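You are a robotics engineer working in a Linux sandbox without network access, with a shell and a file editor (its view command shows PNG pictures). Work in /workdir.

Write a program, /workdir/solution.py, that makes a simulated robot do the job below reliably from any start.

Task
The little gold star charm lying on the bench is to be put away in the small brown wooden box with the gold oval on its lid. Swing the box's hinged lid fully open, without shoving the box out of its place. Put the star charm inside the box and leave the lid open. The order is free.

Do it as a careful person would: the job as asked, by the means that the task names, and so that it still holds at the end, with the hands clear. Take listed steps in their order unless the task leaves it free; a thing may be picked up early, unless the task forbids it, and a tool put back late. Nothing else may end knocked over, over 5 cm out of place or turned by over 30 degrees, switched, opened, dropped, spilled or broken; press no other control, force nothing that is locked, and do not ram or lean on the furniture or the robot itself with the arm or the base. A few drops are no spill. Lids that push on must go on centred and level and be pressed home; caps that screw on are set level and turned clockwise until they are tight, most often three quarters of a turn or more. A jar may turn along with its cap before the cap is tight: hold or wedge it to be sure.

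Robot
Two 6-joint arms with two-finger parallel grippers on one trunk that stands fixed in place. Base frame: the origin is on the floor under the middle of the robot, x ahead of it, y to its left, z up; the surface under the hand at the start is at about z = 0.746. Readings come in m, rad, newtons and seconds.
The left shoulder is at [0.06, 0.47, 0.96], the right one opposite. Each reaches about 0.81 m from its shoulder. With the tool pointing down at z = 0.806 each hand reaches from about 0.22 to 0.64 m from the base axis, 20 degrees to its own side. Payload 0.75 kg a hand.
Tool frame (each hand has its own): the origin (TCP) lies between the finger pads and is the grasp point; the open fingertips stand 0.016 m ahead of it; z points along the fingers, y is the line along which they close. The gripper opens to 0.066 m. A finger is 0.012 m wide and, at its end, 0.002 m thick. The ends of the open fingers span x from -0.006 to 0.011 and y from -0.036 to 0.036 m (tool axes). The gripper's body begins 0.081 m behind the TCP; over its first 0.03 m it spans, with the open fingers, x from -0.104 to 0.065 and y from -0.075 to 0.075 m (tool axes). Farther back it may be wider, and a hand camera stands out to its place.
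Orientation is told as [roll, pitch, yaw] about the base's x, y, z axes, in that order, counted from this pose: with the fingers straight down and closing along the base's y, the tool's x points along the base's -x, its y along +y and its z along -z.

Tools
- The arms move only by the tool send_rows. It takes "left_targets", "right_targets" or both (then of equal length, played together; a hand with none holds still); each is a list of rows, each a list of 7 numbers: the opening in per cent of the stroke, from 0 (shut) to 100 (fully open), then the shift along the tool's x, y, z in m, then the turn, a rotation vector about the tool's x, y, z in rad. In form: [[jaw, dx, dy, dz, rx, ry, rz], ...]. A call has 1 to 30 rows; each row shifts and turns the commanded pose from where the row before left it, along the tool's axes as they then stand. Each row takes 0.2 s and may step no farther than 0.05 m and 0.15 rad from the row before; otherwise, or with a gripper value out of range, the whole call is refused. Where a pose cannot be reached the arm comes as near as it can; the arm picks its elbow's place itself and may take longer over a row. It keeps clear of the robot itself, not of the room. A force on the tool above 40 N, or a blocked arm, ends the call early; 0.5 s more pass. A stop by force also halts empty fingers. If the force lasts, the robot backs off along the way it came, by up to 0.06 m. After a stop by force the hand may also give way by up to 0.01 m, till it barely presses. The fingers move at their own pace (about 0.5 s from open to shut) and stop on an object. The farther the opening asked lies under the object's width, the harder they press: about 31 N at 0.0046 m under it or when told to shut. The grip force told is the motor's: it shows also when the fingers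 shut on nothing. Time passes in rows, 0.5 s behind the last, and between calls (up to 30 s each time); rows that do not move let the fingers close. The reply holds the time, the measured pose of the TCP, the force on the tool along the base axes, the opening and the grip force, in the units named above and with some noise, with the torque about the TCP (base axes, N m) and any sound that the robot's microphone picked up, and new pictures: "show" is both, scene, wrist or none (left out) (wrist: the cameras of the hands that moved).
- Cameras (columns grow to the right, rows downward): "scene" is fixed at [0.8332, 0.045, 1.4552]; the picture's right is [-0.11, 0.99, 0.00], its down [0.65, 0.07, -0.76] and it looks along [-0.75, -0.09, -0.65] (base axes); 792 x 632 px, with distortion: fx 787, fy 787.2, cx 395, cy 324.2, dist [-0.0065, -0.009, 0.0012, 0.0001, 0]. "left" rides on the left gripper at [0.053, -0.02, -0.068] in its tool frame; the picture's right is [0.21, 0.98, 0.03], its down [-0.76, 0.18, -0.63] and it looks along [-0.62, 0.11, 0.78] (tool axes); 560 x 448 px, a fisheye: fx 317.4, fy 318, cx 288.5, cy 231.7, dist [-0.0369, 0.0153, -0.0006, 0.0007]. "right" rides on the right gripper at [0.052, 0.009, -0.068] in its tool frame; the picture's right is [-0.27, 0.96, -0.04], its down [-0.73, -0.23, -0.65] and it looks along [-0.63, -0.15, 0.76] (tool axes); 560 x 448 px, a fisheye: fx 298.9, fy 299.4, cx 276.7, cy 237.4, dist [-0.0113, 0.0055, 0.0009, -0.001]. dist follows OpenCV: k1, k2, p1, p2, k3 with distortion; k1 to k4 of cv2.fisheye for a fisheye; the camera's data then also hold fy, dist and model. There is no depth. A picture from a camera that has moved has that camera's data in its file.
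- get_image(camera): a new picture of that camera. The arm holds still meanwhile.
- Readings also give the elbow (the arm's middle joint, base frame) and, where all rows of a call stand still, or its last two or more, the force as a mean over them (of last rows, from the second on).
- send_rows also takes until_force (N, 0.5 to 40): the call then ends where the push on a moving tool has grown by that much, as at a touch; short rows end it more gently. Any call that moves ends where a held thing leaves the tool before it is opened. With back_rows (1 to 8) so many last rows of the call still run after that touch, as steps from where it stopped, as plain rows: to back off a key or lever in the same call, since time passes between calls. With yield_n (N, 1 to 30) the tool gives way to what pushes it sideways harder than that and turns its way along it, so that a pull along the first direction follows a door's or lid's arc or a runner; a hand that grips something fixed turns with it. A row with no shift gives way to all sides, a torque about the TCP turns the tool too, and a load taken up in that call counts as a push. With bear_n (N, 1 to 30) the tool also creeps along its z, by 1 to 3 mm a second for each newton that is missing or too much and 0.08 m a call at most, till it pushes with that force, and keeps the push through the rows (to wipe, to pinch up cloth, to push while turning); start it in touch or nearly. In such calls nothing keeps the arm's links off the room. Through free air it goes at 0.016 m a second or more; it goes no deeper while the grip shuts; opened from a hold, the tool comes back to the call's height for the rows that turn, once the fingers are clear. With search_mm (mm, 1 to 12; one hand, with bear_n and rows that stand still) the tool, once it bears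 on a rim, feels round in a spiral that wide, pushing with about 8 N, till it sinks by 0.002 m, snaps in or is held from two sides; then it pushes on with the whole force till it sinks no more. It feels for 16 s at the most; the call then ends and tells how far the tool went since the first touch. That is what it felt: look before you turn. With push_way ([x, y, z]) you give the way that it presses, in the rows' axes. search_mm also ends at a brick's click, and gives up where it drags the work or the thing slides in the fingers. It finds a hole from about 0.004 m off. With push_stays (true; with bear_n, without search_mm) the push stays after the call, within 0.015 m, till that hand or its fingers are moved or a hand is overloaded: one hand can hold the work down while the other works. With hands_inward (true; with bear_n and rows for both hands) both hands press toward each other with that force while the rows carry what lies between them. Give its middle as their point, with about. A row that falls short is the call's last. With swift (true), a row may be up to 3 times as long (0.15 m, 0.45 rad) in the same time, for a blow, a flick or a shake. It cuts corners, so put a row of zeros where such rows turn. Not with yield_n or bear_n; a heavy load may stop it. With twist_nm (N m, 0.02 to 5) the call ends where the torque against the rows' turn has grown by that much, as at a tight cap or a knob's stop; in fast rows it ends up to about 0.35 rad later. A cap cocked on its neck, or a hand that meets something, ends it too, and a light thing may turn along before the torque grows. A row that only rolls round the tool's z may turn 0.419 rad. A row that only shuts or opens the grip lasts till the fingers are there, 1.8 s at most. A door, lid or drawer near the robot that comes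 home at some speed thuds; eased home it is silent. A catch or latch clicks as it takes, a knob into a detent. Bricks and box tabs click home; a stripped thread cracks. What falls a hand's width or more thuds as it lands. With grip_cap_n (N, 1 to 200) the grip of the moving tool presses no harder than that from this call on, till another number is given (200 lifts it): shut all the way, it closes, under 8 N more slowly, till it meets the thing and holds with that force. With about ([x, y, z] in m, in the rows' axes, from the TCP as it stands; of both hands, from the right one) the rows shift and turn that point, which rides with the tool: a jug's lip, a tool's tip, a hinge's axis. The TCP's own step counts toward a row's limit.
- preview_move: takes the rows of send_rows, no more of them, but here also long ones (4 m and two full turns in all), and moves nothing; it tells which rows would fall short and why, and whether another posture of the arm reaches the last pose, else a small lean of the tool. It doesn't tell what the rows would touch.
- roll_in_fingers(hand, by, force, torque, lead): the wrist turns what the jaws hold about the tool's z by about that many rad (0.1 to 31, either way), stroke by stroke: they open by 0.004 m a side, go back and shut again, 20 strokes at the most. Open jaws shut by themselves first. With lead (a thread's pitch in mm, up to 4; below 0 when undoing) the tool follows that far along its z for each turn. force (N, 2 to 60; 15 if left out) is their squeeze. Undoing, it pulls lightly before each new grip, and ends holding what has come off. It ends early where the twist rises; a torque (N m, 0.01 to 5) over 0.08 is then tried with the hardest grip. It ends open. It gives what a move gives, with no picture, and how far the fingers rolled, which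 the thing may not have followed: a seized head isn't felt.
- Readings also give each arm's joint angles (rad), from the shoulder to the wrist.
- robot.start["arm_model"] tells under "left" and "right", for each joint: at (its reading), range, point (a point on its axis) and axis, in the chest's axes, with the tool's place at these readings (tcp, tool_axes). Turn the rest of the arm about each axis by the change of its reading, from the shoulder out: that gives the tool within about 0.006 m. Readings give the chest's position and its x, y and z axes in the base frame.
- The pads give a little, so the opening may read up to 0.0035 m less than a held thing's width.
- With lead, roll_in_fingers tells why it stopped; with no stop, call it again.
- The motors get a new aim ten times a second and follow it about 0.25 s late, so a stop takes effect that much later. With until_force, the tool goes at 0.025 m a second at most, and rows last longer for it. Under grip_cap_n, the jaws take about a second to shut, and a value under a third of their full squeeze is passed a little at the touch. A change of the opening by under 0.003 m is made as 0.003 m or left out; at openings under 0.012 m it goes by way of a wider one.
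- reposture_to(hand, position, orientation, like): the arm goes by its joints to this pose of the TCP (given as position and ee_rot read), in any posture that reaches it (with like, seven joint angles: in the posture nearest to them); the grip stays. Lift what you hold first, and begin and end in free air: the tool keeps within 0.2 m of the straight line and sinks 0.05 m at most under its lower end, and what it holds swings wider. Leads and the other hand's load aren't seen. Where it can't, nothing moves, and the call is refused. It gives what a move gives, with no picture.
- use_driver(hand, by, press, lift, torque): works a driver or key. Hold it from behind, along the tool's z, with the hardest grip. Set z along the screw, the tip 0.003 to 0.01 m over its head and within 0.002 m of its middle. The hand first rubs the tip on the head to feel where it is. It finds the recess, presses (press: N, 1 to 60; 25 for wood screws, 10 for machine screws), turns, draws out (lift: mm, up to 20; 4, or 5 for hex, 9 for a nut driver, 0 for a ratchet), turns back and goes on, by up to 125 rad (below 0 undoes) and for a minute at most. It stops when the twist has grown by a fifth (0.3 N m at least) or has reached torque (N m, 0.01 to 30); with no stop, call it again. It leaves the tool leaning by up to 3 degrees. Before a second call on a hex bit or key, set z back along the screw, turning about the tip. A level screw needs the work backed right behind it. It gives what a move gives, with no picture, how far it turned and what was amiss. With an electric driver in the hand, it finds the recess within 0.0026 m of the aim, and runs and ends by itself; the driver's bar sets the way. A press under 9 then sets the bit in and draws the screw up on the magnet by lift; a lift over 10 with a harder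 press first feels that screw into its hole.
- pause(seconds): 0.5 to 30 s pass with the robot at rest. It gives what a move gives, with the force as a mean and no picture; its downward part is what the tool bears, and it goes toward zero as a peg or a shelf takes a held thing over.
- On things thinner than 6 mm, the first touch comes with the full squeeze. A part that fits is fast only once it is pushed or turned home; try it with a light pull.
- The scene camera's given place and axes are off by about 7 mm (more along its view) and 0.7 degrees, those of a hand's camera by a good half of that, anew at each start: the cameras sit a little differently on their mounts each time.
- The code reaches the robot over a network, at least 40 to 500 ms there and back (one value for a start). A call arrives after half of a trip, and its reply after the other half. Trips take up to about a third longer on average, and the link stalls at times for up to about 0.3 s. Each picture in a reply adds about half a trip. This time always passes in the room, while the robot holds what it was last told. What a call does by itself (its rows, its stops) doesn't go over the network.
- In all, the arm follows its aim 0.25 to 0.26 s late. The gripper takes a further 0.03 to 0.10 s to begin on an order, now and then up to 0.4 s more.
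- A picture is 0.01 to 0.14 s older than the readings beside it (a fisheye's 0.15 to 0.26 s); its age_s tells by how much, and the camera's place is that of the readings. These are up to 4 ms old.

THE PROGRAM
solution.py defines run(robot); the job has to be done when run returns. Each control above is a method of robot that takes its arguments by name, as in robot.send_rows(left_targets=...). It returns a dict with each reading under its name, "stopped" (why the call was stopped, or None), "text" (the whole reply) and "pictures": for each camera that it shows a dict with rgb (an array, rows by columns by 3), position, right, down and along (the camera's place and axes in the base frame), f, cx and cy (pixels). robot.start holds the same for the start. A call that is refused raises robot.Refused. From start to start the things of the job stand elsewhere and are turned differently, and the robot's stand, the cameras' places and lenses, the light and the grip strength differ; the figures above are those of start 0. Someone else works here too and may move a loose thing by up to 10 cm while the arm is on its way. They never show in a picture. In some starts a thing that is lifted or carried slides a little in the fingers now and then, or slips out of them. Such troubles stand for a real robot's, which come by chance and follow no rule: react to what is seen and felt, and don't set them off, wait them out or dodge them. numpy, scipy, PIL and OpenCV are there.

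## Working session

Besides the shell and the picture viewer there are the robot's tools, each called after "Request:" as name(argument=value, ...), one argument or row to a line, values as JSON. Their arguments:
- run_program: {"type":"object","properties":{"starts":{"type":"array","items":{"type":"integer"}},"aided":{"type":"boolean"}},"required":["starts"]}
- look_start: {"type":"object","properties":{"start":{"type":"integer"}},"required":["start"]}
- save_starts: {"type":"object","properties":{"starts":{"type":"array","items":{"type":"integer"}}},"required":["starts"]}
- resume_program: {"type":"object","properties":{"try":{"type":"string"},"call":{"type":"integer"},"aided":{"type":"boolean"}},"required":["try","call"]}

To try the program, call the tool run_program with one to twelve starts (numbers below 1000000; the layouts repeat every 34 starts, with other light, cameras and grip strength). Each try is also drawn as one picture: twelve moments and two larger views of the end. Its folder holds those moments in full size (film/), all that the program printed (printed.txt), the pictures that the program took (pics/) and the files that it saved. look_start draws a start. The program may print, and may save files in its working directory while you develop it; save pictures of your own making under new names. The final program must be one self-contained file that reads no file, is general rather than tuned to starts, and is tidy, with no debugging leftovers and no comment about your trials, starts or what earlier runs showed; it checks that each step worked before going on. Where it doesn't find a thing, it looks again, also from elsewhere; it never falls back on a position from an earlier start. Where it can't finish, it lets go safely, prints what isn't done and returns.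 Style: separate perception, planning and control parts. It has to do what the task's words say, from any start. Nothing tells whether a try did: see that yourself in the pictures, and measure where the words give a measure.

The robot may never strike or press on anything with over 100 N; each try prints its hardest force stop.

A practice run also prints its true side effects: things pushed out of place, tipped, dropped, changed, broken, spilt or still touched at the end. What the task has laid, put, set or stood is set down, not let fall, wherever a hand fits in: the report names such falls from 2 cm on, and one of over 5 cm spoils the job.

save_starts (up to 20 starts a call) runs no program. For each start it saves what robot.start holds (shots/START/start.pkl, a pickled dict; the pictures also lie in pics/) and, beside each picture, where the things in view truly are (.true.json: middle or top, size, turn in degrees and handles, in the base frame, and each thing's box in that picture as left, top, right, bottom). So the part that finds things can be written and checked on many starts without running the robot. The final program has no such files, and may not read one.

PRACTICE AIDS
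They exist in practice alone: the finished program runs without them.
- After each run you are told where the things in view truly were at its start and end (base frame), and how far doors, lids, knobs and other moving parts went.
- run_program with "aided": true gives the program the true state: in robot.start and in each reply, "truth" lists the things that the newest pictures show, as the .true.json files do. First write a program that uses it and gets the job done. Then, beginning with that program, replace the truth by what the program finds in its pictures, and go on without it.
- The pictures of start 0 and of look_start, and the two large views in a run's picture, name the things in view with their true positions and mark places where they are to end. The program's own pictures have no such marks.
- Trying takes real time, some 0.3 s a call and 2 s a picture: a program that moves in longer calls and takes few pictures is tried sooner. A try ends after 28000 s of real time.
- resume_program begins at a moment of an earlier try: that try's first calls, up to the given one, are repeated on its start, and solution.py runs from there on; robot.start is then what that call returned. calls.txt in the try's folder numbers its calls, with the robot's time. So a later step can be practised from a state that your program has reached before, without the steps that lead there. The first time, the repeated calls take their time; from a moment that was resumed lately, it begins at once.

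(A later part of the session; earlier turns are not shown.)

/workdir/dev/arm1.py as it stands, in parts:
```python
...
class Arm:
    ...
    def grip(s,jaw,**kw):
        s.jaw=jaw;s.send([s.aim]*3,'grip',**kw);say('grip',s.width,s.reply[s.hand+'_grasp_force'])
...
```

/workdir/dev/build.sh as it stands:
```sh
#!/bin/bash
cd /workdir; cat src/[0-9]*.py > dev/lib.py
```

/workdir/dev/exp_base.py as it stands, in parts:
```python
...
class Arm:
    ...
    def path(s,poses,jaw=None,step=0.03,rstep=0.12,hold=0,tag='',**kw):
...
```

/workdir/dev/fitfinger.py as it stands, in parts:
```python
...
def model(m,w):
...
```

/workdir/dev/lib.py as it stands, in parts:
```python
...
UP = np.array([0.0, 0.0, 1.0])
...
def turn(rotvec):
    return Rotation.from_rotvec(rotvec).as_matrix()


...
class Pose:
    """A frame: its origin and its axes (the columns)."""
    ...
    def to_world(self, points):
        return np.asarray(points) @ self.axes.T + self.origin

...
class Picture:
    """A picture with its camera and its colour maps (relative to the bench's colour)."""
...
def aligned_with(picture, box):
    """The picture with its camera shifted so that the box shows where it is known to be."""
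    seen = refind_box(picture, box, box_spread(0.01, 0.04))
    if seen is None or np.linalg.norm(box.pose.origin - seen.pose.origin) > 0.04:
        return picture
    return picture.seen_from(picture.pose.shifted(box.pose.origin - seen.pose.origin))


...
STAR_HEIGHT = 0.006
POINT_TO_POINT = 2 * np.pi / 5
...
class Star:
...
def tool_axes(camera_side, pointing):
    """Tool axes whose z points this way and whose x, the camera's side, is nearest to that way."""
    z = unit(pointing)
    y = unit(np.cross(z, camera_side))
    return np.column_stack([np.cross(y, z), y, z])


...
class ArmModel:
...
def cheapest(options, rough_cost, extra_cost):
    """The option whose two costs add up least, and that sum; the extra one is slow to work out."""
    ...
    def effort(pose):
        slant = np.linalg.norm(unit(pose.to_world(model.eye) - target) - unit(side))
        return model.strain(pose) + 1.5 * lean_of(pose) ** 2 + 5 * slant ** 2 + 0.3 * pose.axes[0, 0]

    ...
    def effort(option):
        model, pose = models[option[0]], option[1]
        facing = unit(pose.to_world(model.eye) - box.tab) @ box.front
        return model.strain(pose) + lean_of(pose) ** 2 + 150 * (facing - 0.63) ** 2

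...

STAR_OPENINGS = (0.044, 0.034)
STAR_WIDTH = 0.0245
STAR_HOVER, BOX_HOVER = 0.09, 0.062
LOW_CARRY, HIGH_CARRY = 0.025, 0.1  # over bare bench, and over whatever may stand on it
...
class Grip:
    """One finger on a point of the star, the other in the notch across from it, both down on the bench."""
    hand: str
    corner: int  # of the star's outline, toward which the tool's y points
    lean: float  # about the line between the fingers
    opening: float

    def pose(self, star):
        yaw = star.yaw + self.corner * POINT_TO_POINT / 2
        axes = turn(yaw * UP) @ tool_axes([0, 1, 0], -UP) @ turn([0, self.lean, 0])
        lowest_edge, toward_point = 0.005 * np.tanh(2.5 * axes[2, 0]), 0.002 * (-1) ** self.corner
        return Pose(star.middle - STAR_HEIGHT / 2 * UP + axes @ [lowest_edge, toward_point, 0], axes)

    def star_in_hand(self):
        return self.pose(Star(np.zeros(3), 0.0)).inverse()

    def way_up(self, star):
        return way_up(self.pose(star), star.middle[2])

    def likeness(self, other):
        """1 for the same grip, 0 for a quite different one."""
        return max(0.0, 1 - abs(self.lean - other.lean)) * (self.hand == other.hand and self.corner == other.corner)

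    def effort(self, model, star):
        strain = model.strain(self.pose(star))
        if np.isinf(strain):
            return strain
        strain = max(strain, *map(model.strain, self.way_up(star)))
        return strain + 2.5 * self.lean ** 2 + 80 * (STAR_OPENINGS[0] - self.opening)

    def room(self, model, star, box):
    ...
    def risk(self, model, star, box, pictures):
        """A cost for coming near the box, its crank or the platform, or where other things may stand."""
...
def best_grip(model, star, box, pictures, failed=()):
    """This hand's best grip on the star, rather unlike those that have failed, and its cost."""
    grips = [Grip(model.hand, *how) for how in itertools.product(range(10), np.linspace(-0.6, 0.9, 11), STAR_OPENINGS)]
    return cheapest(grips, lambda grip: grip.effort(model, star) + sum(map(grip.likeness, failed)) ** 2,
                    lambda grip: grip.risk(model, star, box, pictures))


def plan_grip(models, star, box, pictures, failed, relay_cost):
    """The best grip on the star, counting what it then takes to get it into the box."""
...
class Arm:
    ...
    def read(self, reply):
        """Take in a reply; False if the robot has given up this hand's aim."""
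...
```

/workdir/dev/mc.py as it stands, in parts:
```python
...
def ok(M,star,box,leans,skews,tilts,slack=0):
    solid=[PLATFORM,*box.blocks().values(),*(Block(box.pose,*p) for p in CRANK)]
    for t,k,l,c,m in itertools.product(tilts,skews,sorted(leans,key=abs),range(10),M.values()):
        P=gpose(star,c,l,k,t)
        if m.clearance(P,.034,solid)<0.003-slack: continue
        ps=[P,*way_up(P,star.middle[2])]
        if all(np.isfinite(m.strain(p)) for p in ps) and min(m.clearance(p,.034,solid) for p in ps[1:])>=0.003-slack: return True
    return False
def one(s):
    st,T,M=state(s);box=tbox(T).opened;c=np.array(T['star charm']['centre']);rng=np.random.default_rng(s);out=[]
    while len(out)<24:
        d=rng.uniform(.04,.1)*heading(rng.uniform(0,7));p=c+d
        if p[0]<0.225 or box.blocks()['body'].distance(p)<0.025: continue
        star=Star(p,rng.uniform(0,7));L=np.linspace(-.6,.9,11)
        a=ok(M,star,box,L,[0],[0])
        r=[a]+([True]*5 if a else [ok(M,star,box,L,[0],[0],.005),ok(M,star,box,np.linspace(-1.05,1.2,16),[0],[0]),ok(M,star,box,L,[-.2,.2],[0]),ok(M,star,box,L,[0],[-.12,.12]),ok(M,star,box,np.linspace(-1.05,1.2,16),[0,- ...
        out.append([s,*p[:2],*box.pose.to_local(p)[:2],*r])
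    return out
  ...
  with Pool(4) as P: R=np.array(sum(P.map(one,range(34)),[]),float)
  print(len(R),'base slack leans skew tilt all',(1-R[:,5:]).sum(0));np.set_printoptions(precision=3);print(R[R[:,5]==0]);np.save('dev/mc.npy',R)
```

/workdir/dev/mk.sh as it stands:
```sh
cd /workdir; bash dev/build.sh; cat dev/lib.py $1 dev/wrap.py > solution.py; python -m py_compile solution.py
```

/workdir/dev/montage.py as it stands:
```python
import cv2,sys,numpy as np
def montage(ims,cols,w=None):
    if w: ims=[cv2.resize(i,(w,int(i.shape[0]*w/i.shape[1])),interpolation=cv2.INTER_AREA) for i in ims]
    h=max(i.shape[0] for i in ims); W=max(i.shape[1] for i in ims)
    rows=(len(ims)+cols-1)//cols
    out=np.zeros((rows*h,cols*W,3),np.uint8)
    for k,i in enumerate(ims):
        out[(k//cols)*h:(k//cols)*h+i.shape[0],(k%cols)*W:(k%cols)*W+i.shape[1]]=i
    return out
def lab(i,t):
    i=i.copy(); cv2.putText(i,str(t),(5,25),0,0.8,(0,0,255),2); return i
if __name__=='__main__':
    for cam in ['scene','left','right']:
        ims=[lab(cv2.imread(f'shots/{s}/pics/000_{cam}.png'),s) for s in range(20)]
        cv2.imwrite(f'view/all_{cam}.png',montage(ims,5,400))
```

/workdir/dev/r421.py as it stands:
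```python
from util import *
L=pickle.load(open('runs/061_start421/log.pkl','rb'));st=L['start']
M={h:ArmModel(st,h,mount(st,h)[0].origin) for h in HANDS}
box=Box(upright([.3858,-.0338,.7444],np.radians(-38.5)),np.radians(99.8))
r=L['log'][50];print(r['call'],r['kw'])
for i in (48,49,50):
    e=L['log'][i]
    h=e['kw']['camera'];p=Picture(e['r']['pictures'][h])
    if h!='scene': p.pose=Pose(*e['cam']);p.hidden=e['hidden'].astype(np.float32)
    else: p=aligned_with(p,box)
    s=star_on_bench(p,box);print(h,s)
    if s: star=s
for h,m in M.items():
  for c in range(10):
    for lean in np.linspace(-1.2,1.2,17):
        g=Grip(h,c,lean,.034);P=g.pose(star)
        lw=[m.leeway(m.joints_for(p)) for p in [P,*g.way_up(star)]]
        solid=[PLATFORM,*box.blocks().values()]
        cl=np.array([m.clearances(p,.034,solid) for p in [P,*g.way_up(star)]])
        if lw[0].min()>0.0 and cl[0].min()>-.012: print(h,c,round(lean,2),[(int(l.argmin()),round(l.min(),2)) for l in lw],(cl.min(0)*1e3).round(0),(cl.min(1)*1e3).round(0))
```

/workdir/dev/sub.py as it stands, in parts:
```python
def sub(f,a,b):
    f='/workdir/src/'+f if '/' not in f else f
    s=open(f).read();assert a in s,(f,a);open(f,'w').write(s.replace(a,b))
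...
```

```bash
cd /workdir && python - <<'E'
s=open('dev/mc.py').read()
a=s.index("        star=Star(p,");b=s.index("        out.append")
s=s[:a]+'''        star=Star(p,rng.uniform(0,7));L=np.linspace(-.6,.75,10)
        a=ok(M,star,box,L,[0],[0])
        r=[a]+([True]*7 if a else [ok(M,star,box,L,[0],[0],.003),ok(M,star,box,np.linspace(-.6,.75,19),[0],[0]),ok(M,star,box,L,[-.21,.21],[0]),ok(M,star,box,L,[0],[-.1,.1]),ok(M,star,box,L,[0,-.21,.21],[0,-.1,.1]),ok(M,star,box,L,[0,-.21,.21],[0,-.1,.1],.003),ok(M,star,replace(box,angle=1.2),L,[0,-.21,.21],[0,-.1,.1])])
'''+s[b:]
s=s.replace('base slack leans skew tilt all','base slack fine skew tilt all all+slack lid70').replace('<24','<60')
open('dev/mc.py','w').write(s)
E
time OMP_NUM_THREADS=1 python dev/mc.py
```

```text
2040 base slack fine skew tilt all all+slack lid70 [44. 31. 40. 34. 31. 24. 18.  8.]
[[ 2.     0.271 -0.039  0.076 -0.039  0.     1.     0.     0.     1.     1.     1.     1.   ]
 [ 2.     0.281 -0.043  0.073 -0.029  0.     0.     0.     0.     0.     0.     1.     0.   ]
 [ 2.     0.26  -0.026  0.072 -0.057  0.     1.     0.     0.     0.     0.     1.     0.   ]
 [ 2.     0.264 -0.037  0.078 -0.046  0.     1.     0.     0.     1.     1.     1.     1.   ]
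 [ 4.     0.245 -0.074 -0.088 -0.058  0.     0.     0.     0.     0.     0.     0.     0.   ]
 [ 4.     0.241 -0.104 -0.087 -0.089  0.     0.     0.     0.     0.     1.     1.     1.   ]
 [ 4.     0.227 -0.107 -0.101 -0.094  0.     1.     0.     0.     0.     1.     1.     1.   ]
 [ 4.     0.25  -0.106 -0.078 -0.09   0.     1.     0.     0.     1.     1.     1.     1.   ]
 [ 4.     0.265 -0.061 -0.07  -0.044  0.     0.     0.     0.     0.     0.     0.     0.   ]
 [ 4.     0.225 -0.126 -0.1   -0.113  0.     1.     0.     1.     1.     1.     1.     1.   ]
 [ 4.     0.234 -0.075 -0.099 -0.061  0.     0.     0.     0.     0.     0.     0.     0.   ]
 [ 4.     0.228 -0.09  -0.102 -0.077  0.     0.     0.     0.     0.     0.     0.     1.   ]
 [ 4.     0.262 -0.068 -0.071 -0.05   0.     0.     0.     0.     0.     0.     0.     0.   ]
 [ 5.     0.311  0.074  0.078 -0.014  0.     1.     0.     1.     1.     1.     1.     1.   ]
 [11.     0.241 -0.163 -0.118  0.009  0.     1.     0.     0.     1.     1.     1.     1.   ]
 [11.     0.25  -0.162 -0.113  0.002  0.     0.     0.     1.     0.     1.     1.     1.   ]
 [11.     0.239 -0.113 -0.075  0.034  0.     0.     0.     0.     0.     0.     0.     0.   ]
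 [11.     0.276 -0.139 -0.081 -0.011  0.     0.     0.     0.     0.     0.     1.     1.   ]
 [11.     0.286 -0.129 -0.068 -0.015  0.     0.     0.     0.     0.     0.     0.     1.   ]
 [11.     0.282 -0.15  -0.088 -0.022  0.     1.     0.     1.     1.     1.     1.     1.   ]
 [11.     0.254 -0.164 -0.113 -0.003  0.     1.     0.     1.     1.     1.     1.     1.   ]
 [13.     0.242 -0.087 -0.079 -0.135  0.     1.     1.     1.     1.     1.     1.     1.   ]
 [14.     0.312 -0.021 -0.093  0.062  0.     0.     0.     0.     0.     0.     1.     1.   ]
 [14.     0.265 -0.006 -0.117  0.105  0.     0.     0.     0.     1.     1.     1.     1.   ]
 [14.     0.392 -0.074 -0.073 -0.032  0.     0.     0.     0.     0.     0.     0.     1.   ]
 [14.     0.333 -0.044 -0.094  0.03   0.     0.     0.     0.     0.     1.     1.     1.   ]
 [14.     0.356 -0.066 -0.093 -0.001  0.     0.     1.     1.     1.     1.     1.     1.   ]
 [14.     0.375 -0.061 -0.076 -0.011  0.     0.     0.     0.     0.     0.     0.     1.   ]
 [14.     0.338 -0.039 -0.088  0.031  0.     0.     0.     0.     0.     0.     0.     1.   ]
 [14.     0.38  -0.069 -0.078 -0.02   0.     0.     0.     0.     0.     0.     1.     1.   ]
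 [14.     0.335 -0.052 -0.098  0.023  0.     1.     1.     0.     1.     1.     1.     1.   ]
 [14.     0.356 -0.073 -0.098 -0.007  0.     0.     0.     1.     0.     1.     1.     1.   ]
 [14.     0.372 -0.057 -0.076 -0.006  0.     0.     0.     0.     0.     0.     0.     1.   ]
 [14.     0.303  0.003 -0.083  0.085  0.     0.     0.     1.     0.     1.     1.     1.   ]
 [14.     0.335 -0.054 -0.1    0.022  0.     0.     1.     0.     1.     1.     1.     1.   ]
 [14.     0.32  -0.027 -0.093  0.052  0.     0.     0.     0.     0.     0.     0.     1.   ]
 [14.     0.359 -0.045 -0.077  0.012  0.     0.     0.     0.     0.     0.     0.     1.   ]
 [14.     0.317  0.008 -0.07   0.079  0.     0.     0.     0.     0.     0.     0.     1.   ]
 [14.     0.332 -0.016 -0.075  0.051  0.     0.     0.     0.     0.     0.     0.     1.   ]
 [14.     0.371 -0.055 -0.075 -0.004  0.     0.     0.     0.     0.     0.     0.     1.   ]
 [14.     0.348 -0.042 -0.082  0.022  0.     0.     0.     0.     0.     0.     0.     1.   ]
 [19.     0.229  0.11  -0.025  0.086  0.     0.     0.     0.     0.     0.     0.     0.   ]
 [27.     0.305 -0.1   -0.076 -0.032  0.     1.     0.     1.     0.     1.     1.     1.   ]
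 [27.     0.319 -0.094 -0.07  -0.045  0.     0.     0.     0.     0.     0.     1.     1.   ]]
real	1m18.422s
user	2m14.494s
sys	0m0.370s
```

```bash
cd /workdir/dev && cat > ed.py <<'E'
from sub import *
f='22_starplan'
sub(f,'''STAR_OPENINGS = (0.044, 0.034)
''','''STAR_OPENINGS = (0.044, 0.034)
GRIP_LEANS = np.linspace(-0.6, 0.75, 10)  # beyond these, the camera or the gripper's housing would meet the bench
''')
sub(f,'''    opening: float

    def pose(self, star):
        yaw = star.yaw + self.corner * POINT_TO_POINT / 2
        axes = turn(yaw * UP) @ tool_axes([0, 1, 0], -UP) @ turn([0, self.lean, 0])
        lowest_edge, toward_point = 0.005 * np.tanh(2.5 * axes[2, 0]), 0.002 * (-1) ** self.corner
        return Pose(star.middle - STAR_HEIGHT / 2 * UP + axes @ [lowest_edge, toward_point, 0], axes)
''','''    opening: float
    skew: float = 0.0  # off the corner
    cant: float = 0.0  # which raises one finger a little

    def pose(self, star):
        yaw = star.yaw + self.corner * POINT_TO_POINT / 2 + self.skew
        axes = turn(yaw * UP) @ tool_axes([0, 1, 0], [self.cant, 0, -1]) @ turn([0, self.lean, 0])
        lowest_edge, toward_point = 0.005 * np.tanh(2.5 * axes[2, 0]), 0.002 * (-1) ** self.corner
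        depth = (STAR_HEIGHT - abs(self.cant) * self.opening) / 2
        return Pose(star.middle - depth * UP + axes @ [lowest_edge, toward_point, 0], axes)
''')
sub(f,'''        return strain + 2.5 * self.lean ** 2 + 80 * (STAR_OPENINGS[0] - self.opening)
''','''        awkwardness = 2.5 * self.lean ** 2 + 15 * abs(self.skew) + 45 * abs(self.cant)
        return strain + awkwardness + 80 * (STAR_OPENINGS[0] - self.opening)
''')
sub(f,'''    grips = [Grip(model.hand, *how) for how in itertools.product(range(10), np.linspace(-0.6, 0.9, 11), STAR_OPENINGS)]
    return cheapest(grips, lambda grip: grip.effort(model, star) + sum(map(grip.likeness, failed)) ** 2,
                    lambda grip: grip.risk(model, star, box, pictures))
''','''    def best_of(*choices):
        grips = [Grip(model.hand, *how) for how in itertools.product(range(10), GRIP_LEANS, *choices)]
        return cheapest(grips, lambda grip: grip.effort(model, star) + sum(map(grip.likeness, failed)) ** 2,
                        lambda grip: grip.risk(model, star, box, pictures))

    plain, cost = best_of(STAR_OPENINGS)
    return (plain, cost) if plain else best_of(STAR_OPENINGS[1:], (-0.21, 0, 0.21), (-0.1, 0, 0.1))
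''')
E
cat sub.py; python ed.py; cd ..; bash dev/build.sh; cat >> dev/r421.py <<'E'
t=time.time();print(plan_grip(M,star,box,[aligned_with(Picture(L['log'][48]['r']['pictures']['scene']),box)],[],6.),time.time()-t)
E
python dev/r421.py | tail -1
```

```text
def sub(f,a,b):
    f='/workdir/src/'+f if '/' not in f else f
    s=open(f).read();assert a in s,(f,a);open(f,'w').write(s.replace(a,b))
def cut(f,a,b,new):
    f='/workdir/src/'+f if '/' not in f else f
    s=open(f).read();i=s.index(a);j=s.index(b,i) if b else len(s);open(f,'w').write(s[:i]+new+s[j:])
None 2.877350330352783Traceback (most recent call last):
  File "/workdir/dev/ed.py", line 3, in <module>
    sub(f,'''STAR_OPENINGS = (0.044, 0.034)
    ~~~^^^^^^^^^^^^^^^^^^^^^^^^^^^^^^^^^^^^
    ''','''STAR_OPENINGS = (0.044, 0.034)
    ^^^^^^^^^^^^^^^^^^^^^^^^^^^^^^^^^^^^^
    GRIP_LEANS = np.linspace(-0.6, 0.75, 10)  # beyond these, the camera or the gripper's housing would meet the bench
    ^^^^^^^^^^^^^^^^^^^^^^^^^^^^^^^^^^^^^^^^^^^^^^^^^^^^^^^^^^^^^^^^^^^^^^^^^^^^^^^^^^^^^^^^^^^^^^^^^^^^^^^^^^^^^^^^^^
    ''')
    ^^^^
  File "/workdir/dev/sub.py", line 3, in sub
    s=open(f).read();assert a in s,(f,a);open(f,'w').write(s.replace(a,b))
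      ~~~~^^^
FileNotFoundError: [Errno 2] No such file or directory: '/workdir/src/22_starplan'
```

```bash
cd /workdir/dev && sed -i "s/f='22_starplan'/f='22_starplan.py'/" ed.py && python ed.py; cd ..; bash dev/build.sh; python dev/r421.py | tail -1; python - <<'E'
import sys;sys.path.insert(0,'dev')
from util import *
g=Grip('right',0,0.,.034,0,.1);P=g.pose(Star(np.array([0,0,.003]),0.));print(P.to_world([[0,.017,0],[0,-.017,0]])*1e3)
E
```

```text
Grip(hand='right', corner=6, lean=np.float64(-0.6), opening=0.034, skew=-0.21, cant=0) 5.063640356063843
[[ 18.91   0.     3.59]
 [-14.93   0.     0.21]]
```

```bash
cd /workdir && cat > dev/hack_awk.py <<'E'

_eff=Grip.effort
def _e(s,m,st): return _eff(s,m,st) if s.skew and s.cant else np.inf
Grip.effort=_e
E
bash dev/mk.sh dev/hack_awk.py
```

```text
(no output)
```

Request:
run_program(
  starts=[420,426,428,429],
  aided=true,
)

```text
start 420: the program ran to its end; ended at 230 s after 108 calls; force stops 0; side effects: none; picture: runs/062_start420/film.png
truly, at the start (base frame, m): music box lid middle [0.373, 0.126, 0.818], turned to 9.8 degrees (shut 0.0, open 100.0); star charm middle [0.314, -0.077, 0.746], turned -152.0 degrees; music box middle [0.372, 0.126, 0.774], turned -164.0 degrees; brush washer key middle [0.453, -0.148, 0.771], slid to -0.0 (shut 0.0, open 0.002); music box crank middle [0.338, 0.181, 0.773], turned to 0.5 degrees (shut 0.0, open 360.0); nail drill switch middle [0.443, 0.317, 0.773], slid to 0.0 (shut 0.0, open 0.008); make-up brush middle [0.5, -0.05, 0.753], turned -12.0 degrees; brush washer mat middle [0.521, -0.151, 0.776], turned to -0.0 degrees (shut 0.0, open 360.0); brush washer middle [0.507, -0.15, 0.781], turned -92.0 degrees; nail drill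 middle [0.446, 0.315, 0.756], turned -43.0 degrees; make-up brush middle [0.522, 0.005, 0.753], turned 2.0 degrees; make-up brush middle [0.527, -0.021, 0.753], turned -2.0 degrees; nail polish cap middle [0.569, 0.294, 0.798], turned -76.0 degrees; gel brush middle [0.557, 0.45, 0.823], turned -92.0 degrees; bangle middle [0.532, 0.09, 0.751], turned -89.0 degrees; nail polish cap middle [0.578, 0.351, 0.798], turned -90.0 degrees
truly, at the end (base frame, m): music box lid middle [0.388, 0.074, 0.849], turned to 99.5 degrees (shut 0.0, open 100.0); star charm middle [0.348, 0.104, 0.774], turned 50.0 degrees; music box middle [0.373, 0.125, 0.774], turned -163.0 degrees; bag sealer arm middle [0.355, -0.536, 0.809], turned to -0.0 degrees (shut 0.0, open 18.0); gel brush middle [0.557, 0.45, 0.823], turned -92.0 degrees; gel brush middle [0.558, 0.477, 0.823], turned -92.0 degrees; nail drill switch middle [0.443, 0.317, 0.773], slid to 0.0 (shut 0.0, open 0.008); bag sealer middle [0.354, -0.554, 0.769], turned -92.0 degrees; water jug middle [0.498, -0.298, 0.806], turned -112.0 degrees; packing board middle [0.277, -0.531, 0.755], turned -92.0 degrees; loose nail tip middle [0.469, 0.447, 0.745], turned 33.0 degrees; nail drill middle [0.446, 0.315, 0.756], turned -43.0 degrees; gel brush pot middle [0.557, 0.463, 0.786], turned -92.0 degrees; nail polish cap middle [0.579, 0.387, 0.798], turned -117.0 degrees; tin of wax middle [0.544, -0.452, 0.76], turned -92.0 degrees; emery board middle [0.473, 0.547, 0.745], turned -89.0 degrees
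truly, parts that move: music box lid turns from 0 (shut) to 100 (open) degrees: 9.8 at the start, 9.7 to 99.5 on the way, 99.5 at the end; brush washer key slides from 0 (shut) to 2 (open) mm: -0 at the start, -0 to -0 on the way, -0 at the end; music box crank turns from 0 (shut) to 360 (open) degrees: 0.5 at the start, 0.5 to 1.9 on the way, 1.9 at the end; nail drill switch slides from 0 (shut) to 8 (open) mm: 0 at the start, 0 to 0 on the way, 0 at the end; brush washer mat turns from 0 (shut) to 360 (open) degrees: -0 at the start, -0 to -0 on the way, -0 at the end; bag sealer arm turns from 0 (shut) to 18 (open) degrees: -0 at the start, -0 to -0 on the way, -0 at the end; dust collector switch slides from 0 (shut) to 8 (open) mm: 0 at the start, 0 to 0 on the way, 0 at the end; music box swan turns from 0 (shut) to 360 (open) degrees: 0 at the start, -0.2 to 0 on the way, -0.2 at the end
Setback: the star is not in sight.
The lid is open and the star lies in the box.

start 426: the program ran to its end; ended at 169 s after 80 calls; force stops 0; side effects: none; picture: runs/062_start426/film.png
truly, at the start (base frame, m): music box lid middle [0.299, 0.012, 0.83], turned to 9.3 degrees (shut 0.0, open 100.0); star charm middle [0.303, -0.126, 0.758], turned -156.0 degrees; music box middle [0.3, 0.012, 0.786], turned 91.0 degrees; music box crank middle [0.362, 0.03, 0.785], turned to 0.5 degrees (shut 0.0, open 360.0); bangle middle [0.5, 0.094, 0.763], turned -134.0 degrees; ring dish middle [0.513, 0.107, 0.76], turned -134.0 degrees; nail drill switch middle [0.404, 0.353, 0.785], slid to 0.0 (shut 0.0, open 0.008); ring middle [0.531, 0.15, 0.762], turned -134.0 degrees; brush washer key middle [0.537, -0.156, 0.783], slid to -0.0 (shut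 0.0, open 0.002); nail drill middle [0.408, 0.352, 0.768], turned -23.0 degrees; ring middle [0.556, 0.125, 0.762], turned -134.0 degrees; felt cleaning pad middle [0.548, 0.216, 0.768]; nail drill bit middle [0.489, 0.317, 0.766], turned to 0.0 degrees (shut 0.0, open 360.0); water jug middle [0.528, -0.323, 0.817], turned -144.0 degrees; make-up brush middle [0.537, -0.072, 0.765], turned -3.0 degrees; nail polish cap middle [0.564, 0.306, 0.81], turned -62.0 degrees
truly, at the end (base frame, m): music box lid middle [0.246, 0.012, 0.861], turned to 98.0 degrees (shut 0.0, open 100.0); star charm middle [0.284, -0.021, 0.786], turned 121.0 degrees; music box middle [0.298, 0.014, 0.786], turned 93.0 degrees; bag sealer arm middle [0.461, -0.567, 0.821], turned to -0.0 degrees (shut 0.0, open 18.0); nail drill switch middle [0.404, 0.353, 0.785], slid to 0.0 (shut 0.0, open 0.008); nail drill middle [0.408, 0.352, 0.768], turned -23.0 degrees; gel brush pot middle [0.526, 0.45, 0.797], turned -85.0 degrees; loose nail tip middle [0.441, 0.422, 0.757], turned 40.0 degrees; nail polish cap middle [0.557, 0.378, 0.81], turned -109.0 degrees; emery board middle [0.43, 0.522, 0.757], turned -82.0 degrees; loose nail tip middle [0.477, 0.416, 0.757], turned -65.0 degrees; packing board middle [0.383, -0.573, 0.767], turned -84.0 degrees; nail polish cap middle [0.561, 0.342, 0.81], turned -82.0 degrees; water jug middle [0.528, -0.323, 0.817], turned -144.0 degrees; loose nail tip middle [0.49, 0.485, 0.757], turned -30.0 degrees; emery board middle [0.463, 0.54, 0.757], turned -92.0 degrees
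truly, parts that move: music box lid turns from 0 (shut) to 100 (open) degrees: 9.3 at the start, 9 to 98.3 on the way, 98 at the end; music box crank turns from 0 (shut) to 360 (open) degrees: 0.5 at the start, 0.5 to 0.7 on the way, 0.7 at the end; nail drill switch slides from 0 (shut) to 8 (open) mm: 0 at the start, 0 to 0 on the way, 0 at the end; brush washer key slides from 0 (shut) to 2 (open) mm: -0 at the start, -0 to -0 on the way, -0 at the end; nail drill bit turns from 0 (shut) to 360 (open) degrees: 0 at the start, 0 to 0 on the way, 0 at the end; bag sealer arm turns from 0 (shut) to 18 (open) degrees: -0 at the start, -0 to -0 on the way, -0 at the end; music box swan turns from 0 (shut) to 360 (open) degrees: 0 at the start, -0.3 to 0 on the way, -0.2 at the end; brush washer mat turns from 0 (shut) to 360 (open) degrees: -0 at the start, -0 to -0 on the way, -0 at the end
The lid is open and the star lies in the box.

start 428: the program ran to its end; ended at 221 s after 98 calls; force stops 0; side effects: none; picture: runs/062_start428/film.png
truly, at the start (base frame, m): music box lid middle [0.391, 0.108, 0.832], turned to 13.9 degrees (shut 0.0, open 100.0); star charm middle [0.314, -0.177, 0.757], turned -24.0 degrees; music box middle [0.393, 0.108, 0.785], turned 79.0 degrees; music box swan middle [0.393, 0.108, 0.789], turned to 0.0 degrees (shut 0.0, open 360.0); nail drill switch middle [0.445, 0.285, 0.783], slid to 0.0 (shut 0.0, open 0.008); music box crank middle [0.457, 0.113, 0.784], turned to 0.5 degrees (shut 0.0, open 360.0); nail drill middle [0.447, 0.281, 0.766], turned -61.0 degrees; brush washer key middle [0.521, -0.203, 0.782], slid to -0.0 (shut 0.0, open 0.002); nail drill bit middle [0.489, 0.204, 0.765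], turned to 0.0 degrees (shut 0.0, open 360.0); make-up brush middle [0.561, -0.041, 0.764], turned 14.0 degrees; nail polish cap middle [0.567, 0.337, 0.809], turned -102.0 degrees; brush washer mat middle [0.589, -0.2, 0.787], turned to -0.0 degrees (shut 0.0, open 360.0); gel brush middle [0.575, 0.401, 0.833], turned -88.0 degrees; brush washer middle [0.575, -0.201, 0.792], turned -88.0 degrees; make-up brush middle [0.584, -0.07, 0.764], turned 2.0 degrees; make-up brush middle [0.585, -0.1, 0.764], turned 2.0 degrees
truly, at the end (base frame, m): music box lid middle [0.338, 0.124, 0.859], turned to 99.2 degrees (shut 0.0, open 100.0); star charm middle [0.38, 0.085, 0.785], turned -88.0 degrees; music box middle [0.39, 0.112, 0.785], turned 78.0 degrees; bag sealer arm middle [0.454, -0.598, 0.82], turned to -0.0 degrees (shut 0.0, open 18.0); nail drill switch middle [0.445, 0.285, 0.783], slid to 0.0 (shut 0.0, open 0.008); loose nail tip middle [0.489, 0.392, 0.756], turned 37.0 degrees; emery board middle [0.484, 0.491, 0.756], turned -85.0 degrees; nail drill middle [0.447, 0.281, 0.766], turned -61.0 degrees; packing board middle [0.376, -0.599, 0.766], turned -88.0 degrees; loose nail tip middle [0.524, 0.383, 0.756], turned -68.0 degrees; emery board middle [0.517, 0.508, 0.756], turned -95.0 degrees; water jug middle [0.578, -0.349, 0.816], turned -108.0 degrees; nail polish bottle middle [0.567, 0.337, 0.777], turned -102.0 degrees; bag sealer middle [0.455, -0.616, 0.78], turned -88.0 degrees; nail polish bottle middle [0.603, 0.341, 0.777], turned -112.0 degrees; nail drill bit middle [0.489, 0.204, 0.765], turned to 0.0 degrees (shut 0.0, open 360.0)
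truly, parts that move: music box lid turns from 0 (shut) to 100 (open) degrees: 13.9 at the start, 13.7 to 99.2 on the way, 99.2 at the end; music box swan turns from 0 (shut) to 360 (open) degrees: 0 at the start, -0.3 to 0 on the way, -0.3 at the end; nail drill switch slides from 0 (shut) to 8 (open) mm: 0 at the start, 0 to 0 on the way, 0 at the end; music box crank turns from 0 (shut) to 360 (open) degrees: 0.5 at the start, 0.5 to 1.6 on the way, 1.6 at the end; brush washer key slides from 0 (shut) to 2 (open) mm: -0 at the start, -0 to -0 on the way, -0 at the end; nail drill bit turns from 0 (shut) to 360 (open) degrees: 0 at the start, 0 to 0 on the way, 0 at the end; brush washer mat turns from 0 (shut) to 360 (open) degrees: -0 at the start, -0 to -0 on the way, -0 at the end; bag sealer arm turns from 0 (shut) to 18 (open) degrees: -0 at the start, -0 to -0 on the way, -0 at the end
The lid is open and the star lies in the box.

start 429: the program ran to its end; ended at 189 s after 82 calls; force stops 0; side effects: none; picture: runs/062_start429/film.png
truly, at the start (base frame, m): music box lid middle [0.336, 0.116, 0.836], turned to 18.1 degrees (shut 0.0, open 100.0); star charm middle [0.318, -0.192, 0.758], turned -92.0 degrees; music box middle [0.339, 0.115, 0.786], turned 72.0 degrees; brush washer key middle [0.477, -0.161, 0.783], slid to -0.0 (shut 0.0, open 0.002); music box crank middle [0.404, 0.112, 0.785], turned to 0.5 degrees (shut 0.0, open 360.0); nail drill switch middle [0.403, 0.31, 0.785], slid to 0.0 (shut 0.0, open 0.008); nail polish cap middle [0.493, 0.316, 0.81], turned -57.0 degrees; nail drill middle [0.406, 0.307, 0.768], turned -42.0 degrees; nail drill bit middle [0.471, 0.248, 0.766], turned to 0.0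 degrees (shut 0.0, open 360.0); brush washer mat middle [0.545, -0.156, 0.789], turned to -0.0 degrees (shut 0.0, open 360.0); make-up brush middle [0.521, -0.052, 0.765], turned -1.0 degrees; brush washer middle [0.531, -0.157, 0.794], turned -86.0 degrees; ring middle [0.493, 0.164, 0.762], turned -84.0 degrees; make-up brush middle [0.536, -0.027, 0.765], turned 4.0 degrees; nail polish bottle middle [0.493, 0.316, 0.779], turned -57.0 degrees; make-up brush middle [0.533, 0.003, 0.765], turned 4.0 degrees
truly, at the end (base frame, m): music box lid middle [0.287, 0.143, 0.861], turned to 97.5 degrees (shut 0.0, open 100.0); star charm middle [0.308, 0.108, 0.786], turned -106.0 degrees; music box middle [0.335, 0.125, 0.786], turned 70.0 degrees; gel brush middle [0.511, 0.444, 0.835], turned -86.0 degrees; gel brush middle [0.509, 0.471, 0.835], turned -86.0 degrees; bag sealer arm middle [0.424, -0.558, 0.822], turned to -0.0 degrees (shut 0.0, open 18.0); gel brush pot middle [0.51, 0.458, 0.798], turned -86.0 degrees; nail polish cap middle [0.493, 0.316, 0.81], turned -57.0 degrees; nail polish cap middle [0.541, 0.385, 0.81], turned -110.0 degrees; nail drill switch middle [0.403, 0.31, 0.785], slid to 0.0 (shut 0.0, open 0.008); loose nail tip middle [0.425, 0.431, 0.758], turned 39.0 degrees; nail polish cap middle [0.543, 0.349, 0.81], turned -83.0 degrees; loose nail tip middle [0.461, 0.424, 0.758], turned -66.0 degrees; nail drill middle [0.406, 0.307, 0.768], turned -42.0 degrees; emery board middle [0.417, 0.531, 0.757], turned -83.0 degrees; loose nail tip middle [0.476, 0.493, 0.758], turned -31.0 degrees
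truly, parts that move: music box lid turns from 0 (shut) to 100 (open) degrees: 18.1 at the start, 18.1 to 97.5 on the way, 97.5 at the end; brush washer key slides from 0 (shut) to 2 (open) mm: -0 at the start, -0 to -0 on the way, -0 at the end; music box crank turns from 0 (shut) to 360 (open) degrees: 0.5 at the start, 0.5 to 0.6 on the way, 0.6 at the end; nail drill switch slides from 0 (shut) to 8 (open) mm: 0 at the start, 0 to 0 on the way, 0 at the end; nail drill bit turns from 0 (shut) to 360 (open) degrees: 0 at the start, 0 to 0 on the way, 0 at the end; brush washer mat turns from 0 (shut) to 360 (open) degrees: -0 at the start, -0 to -0 on the way, -0 at the end; bag sealer arm turns from 0 (shut) to 18 (open) degrees: -0 at the start, -0 to -0 on the way, -0 at the end; music box swan turns from 0 (shut) to 360 (open) degrees: -0 at the start, -0.1 to -0 on the way, -0.1 at the end
The lid is open and the star lies in the box.
```

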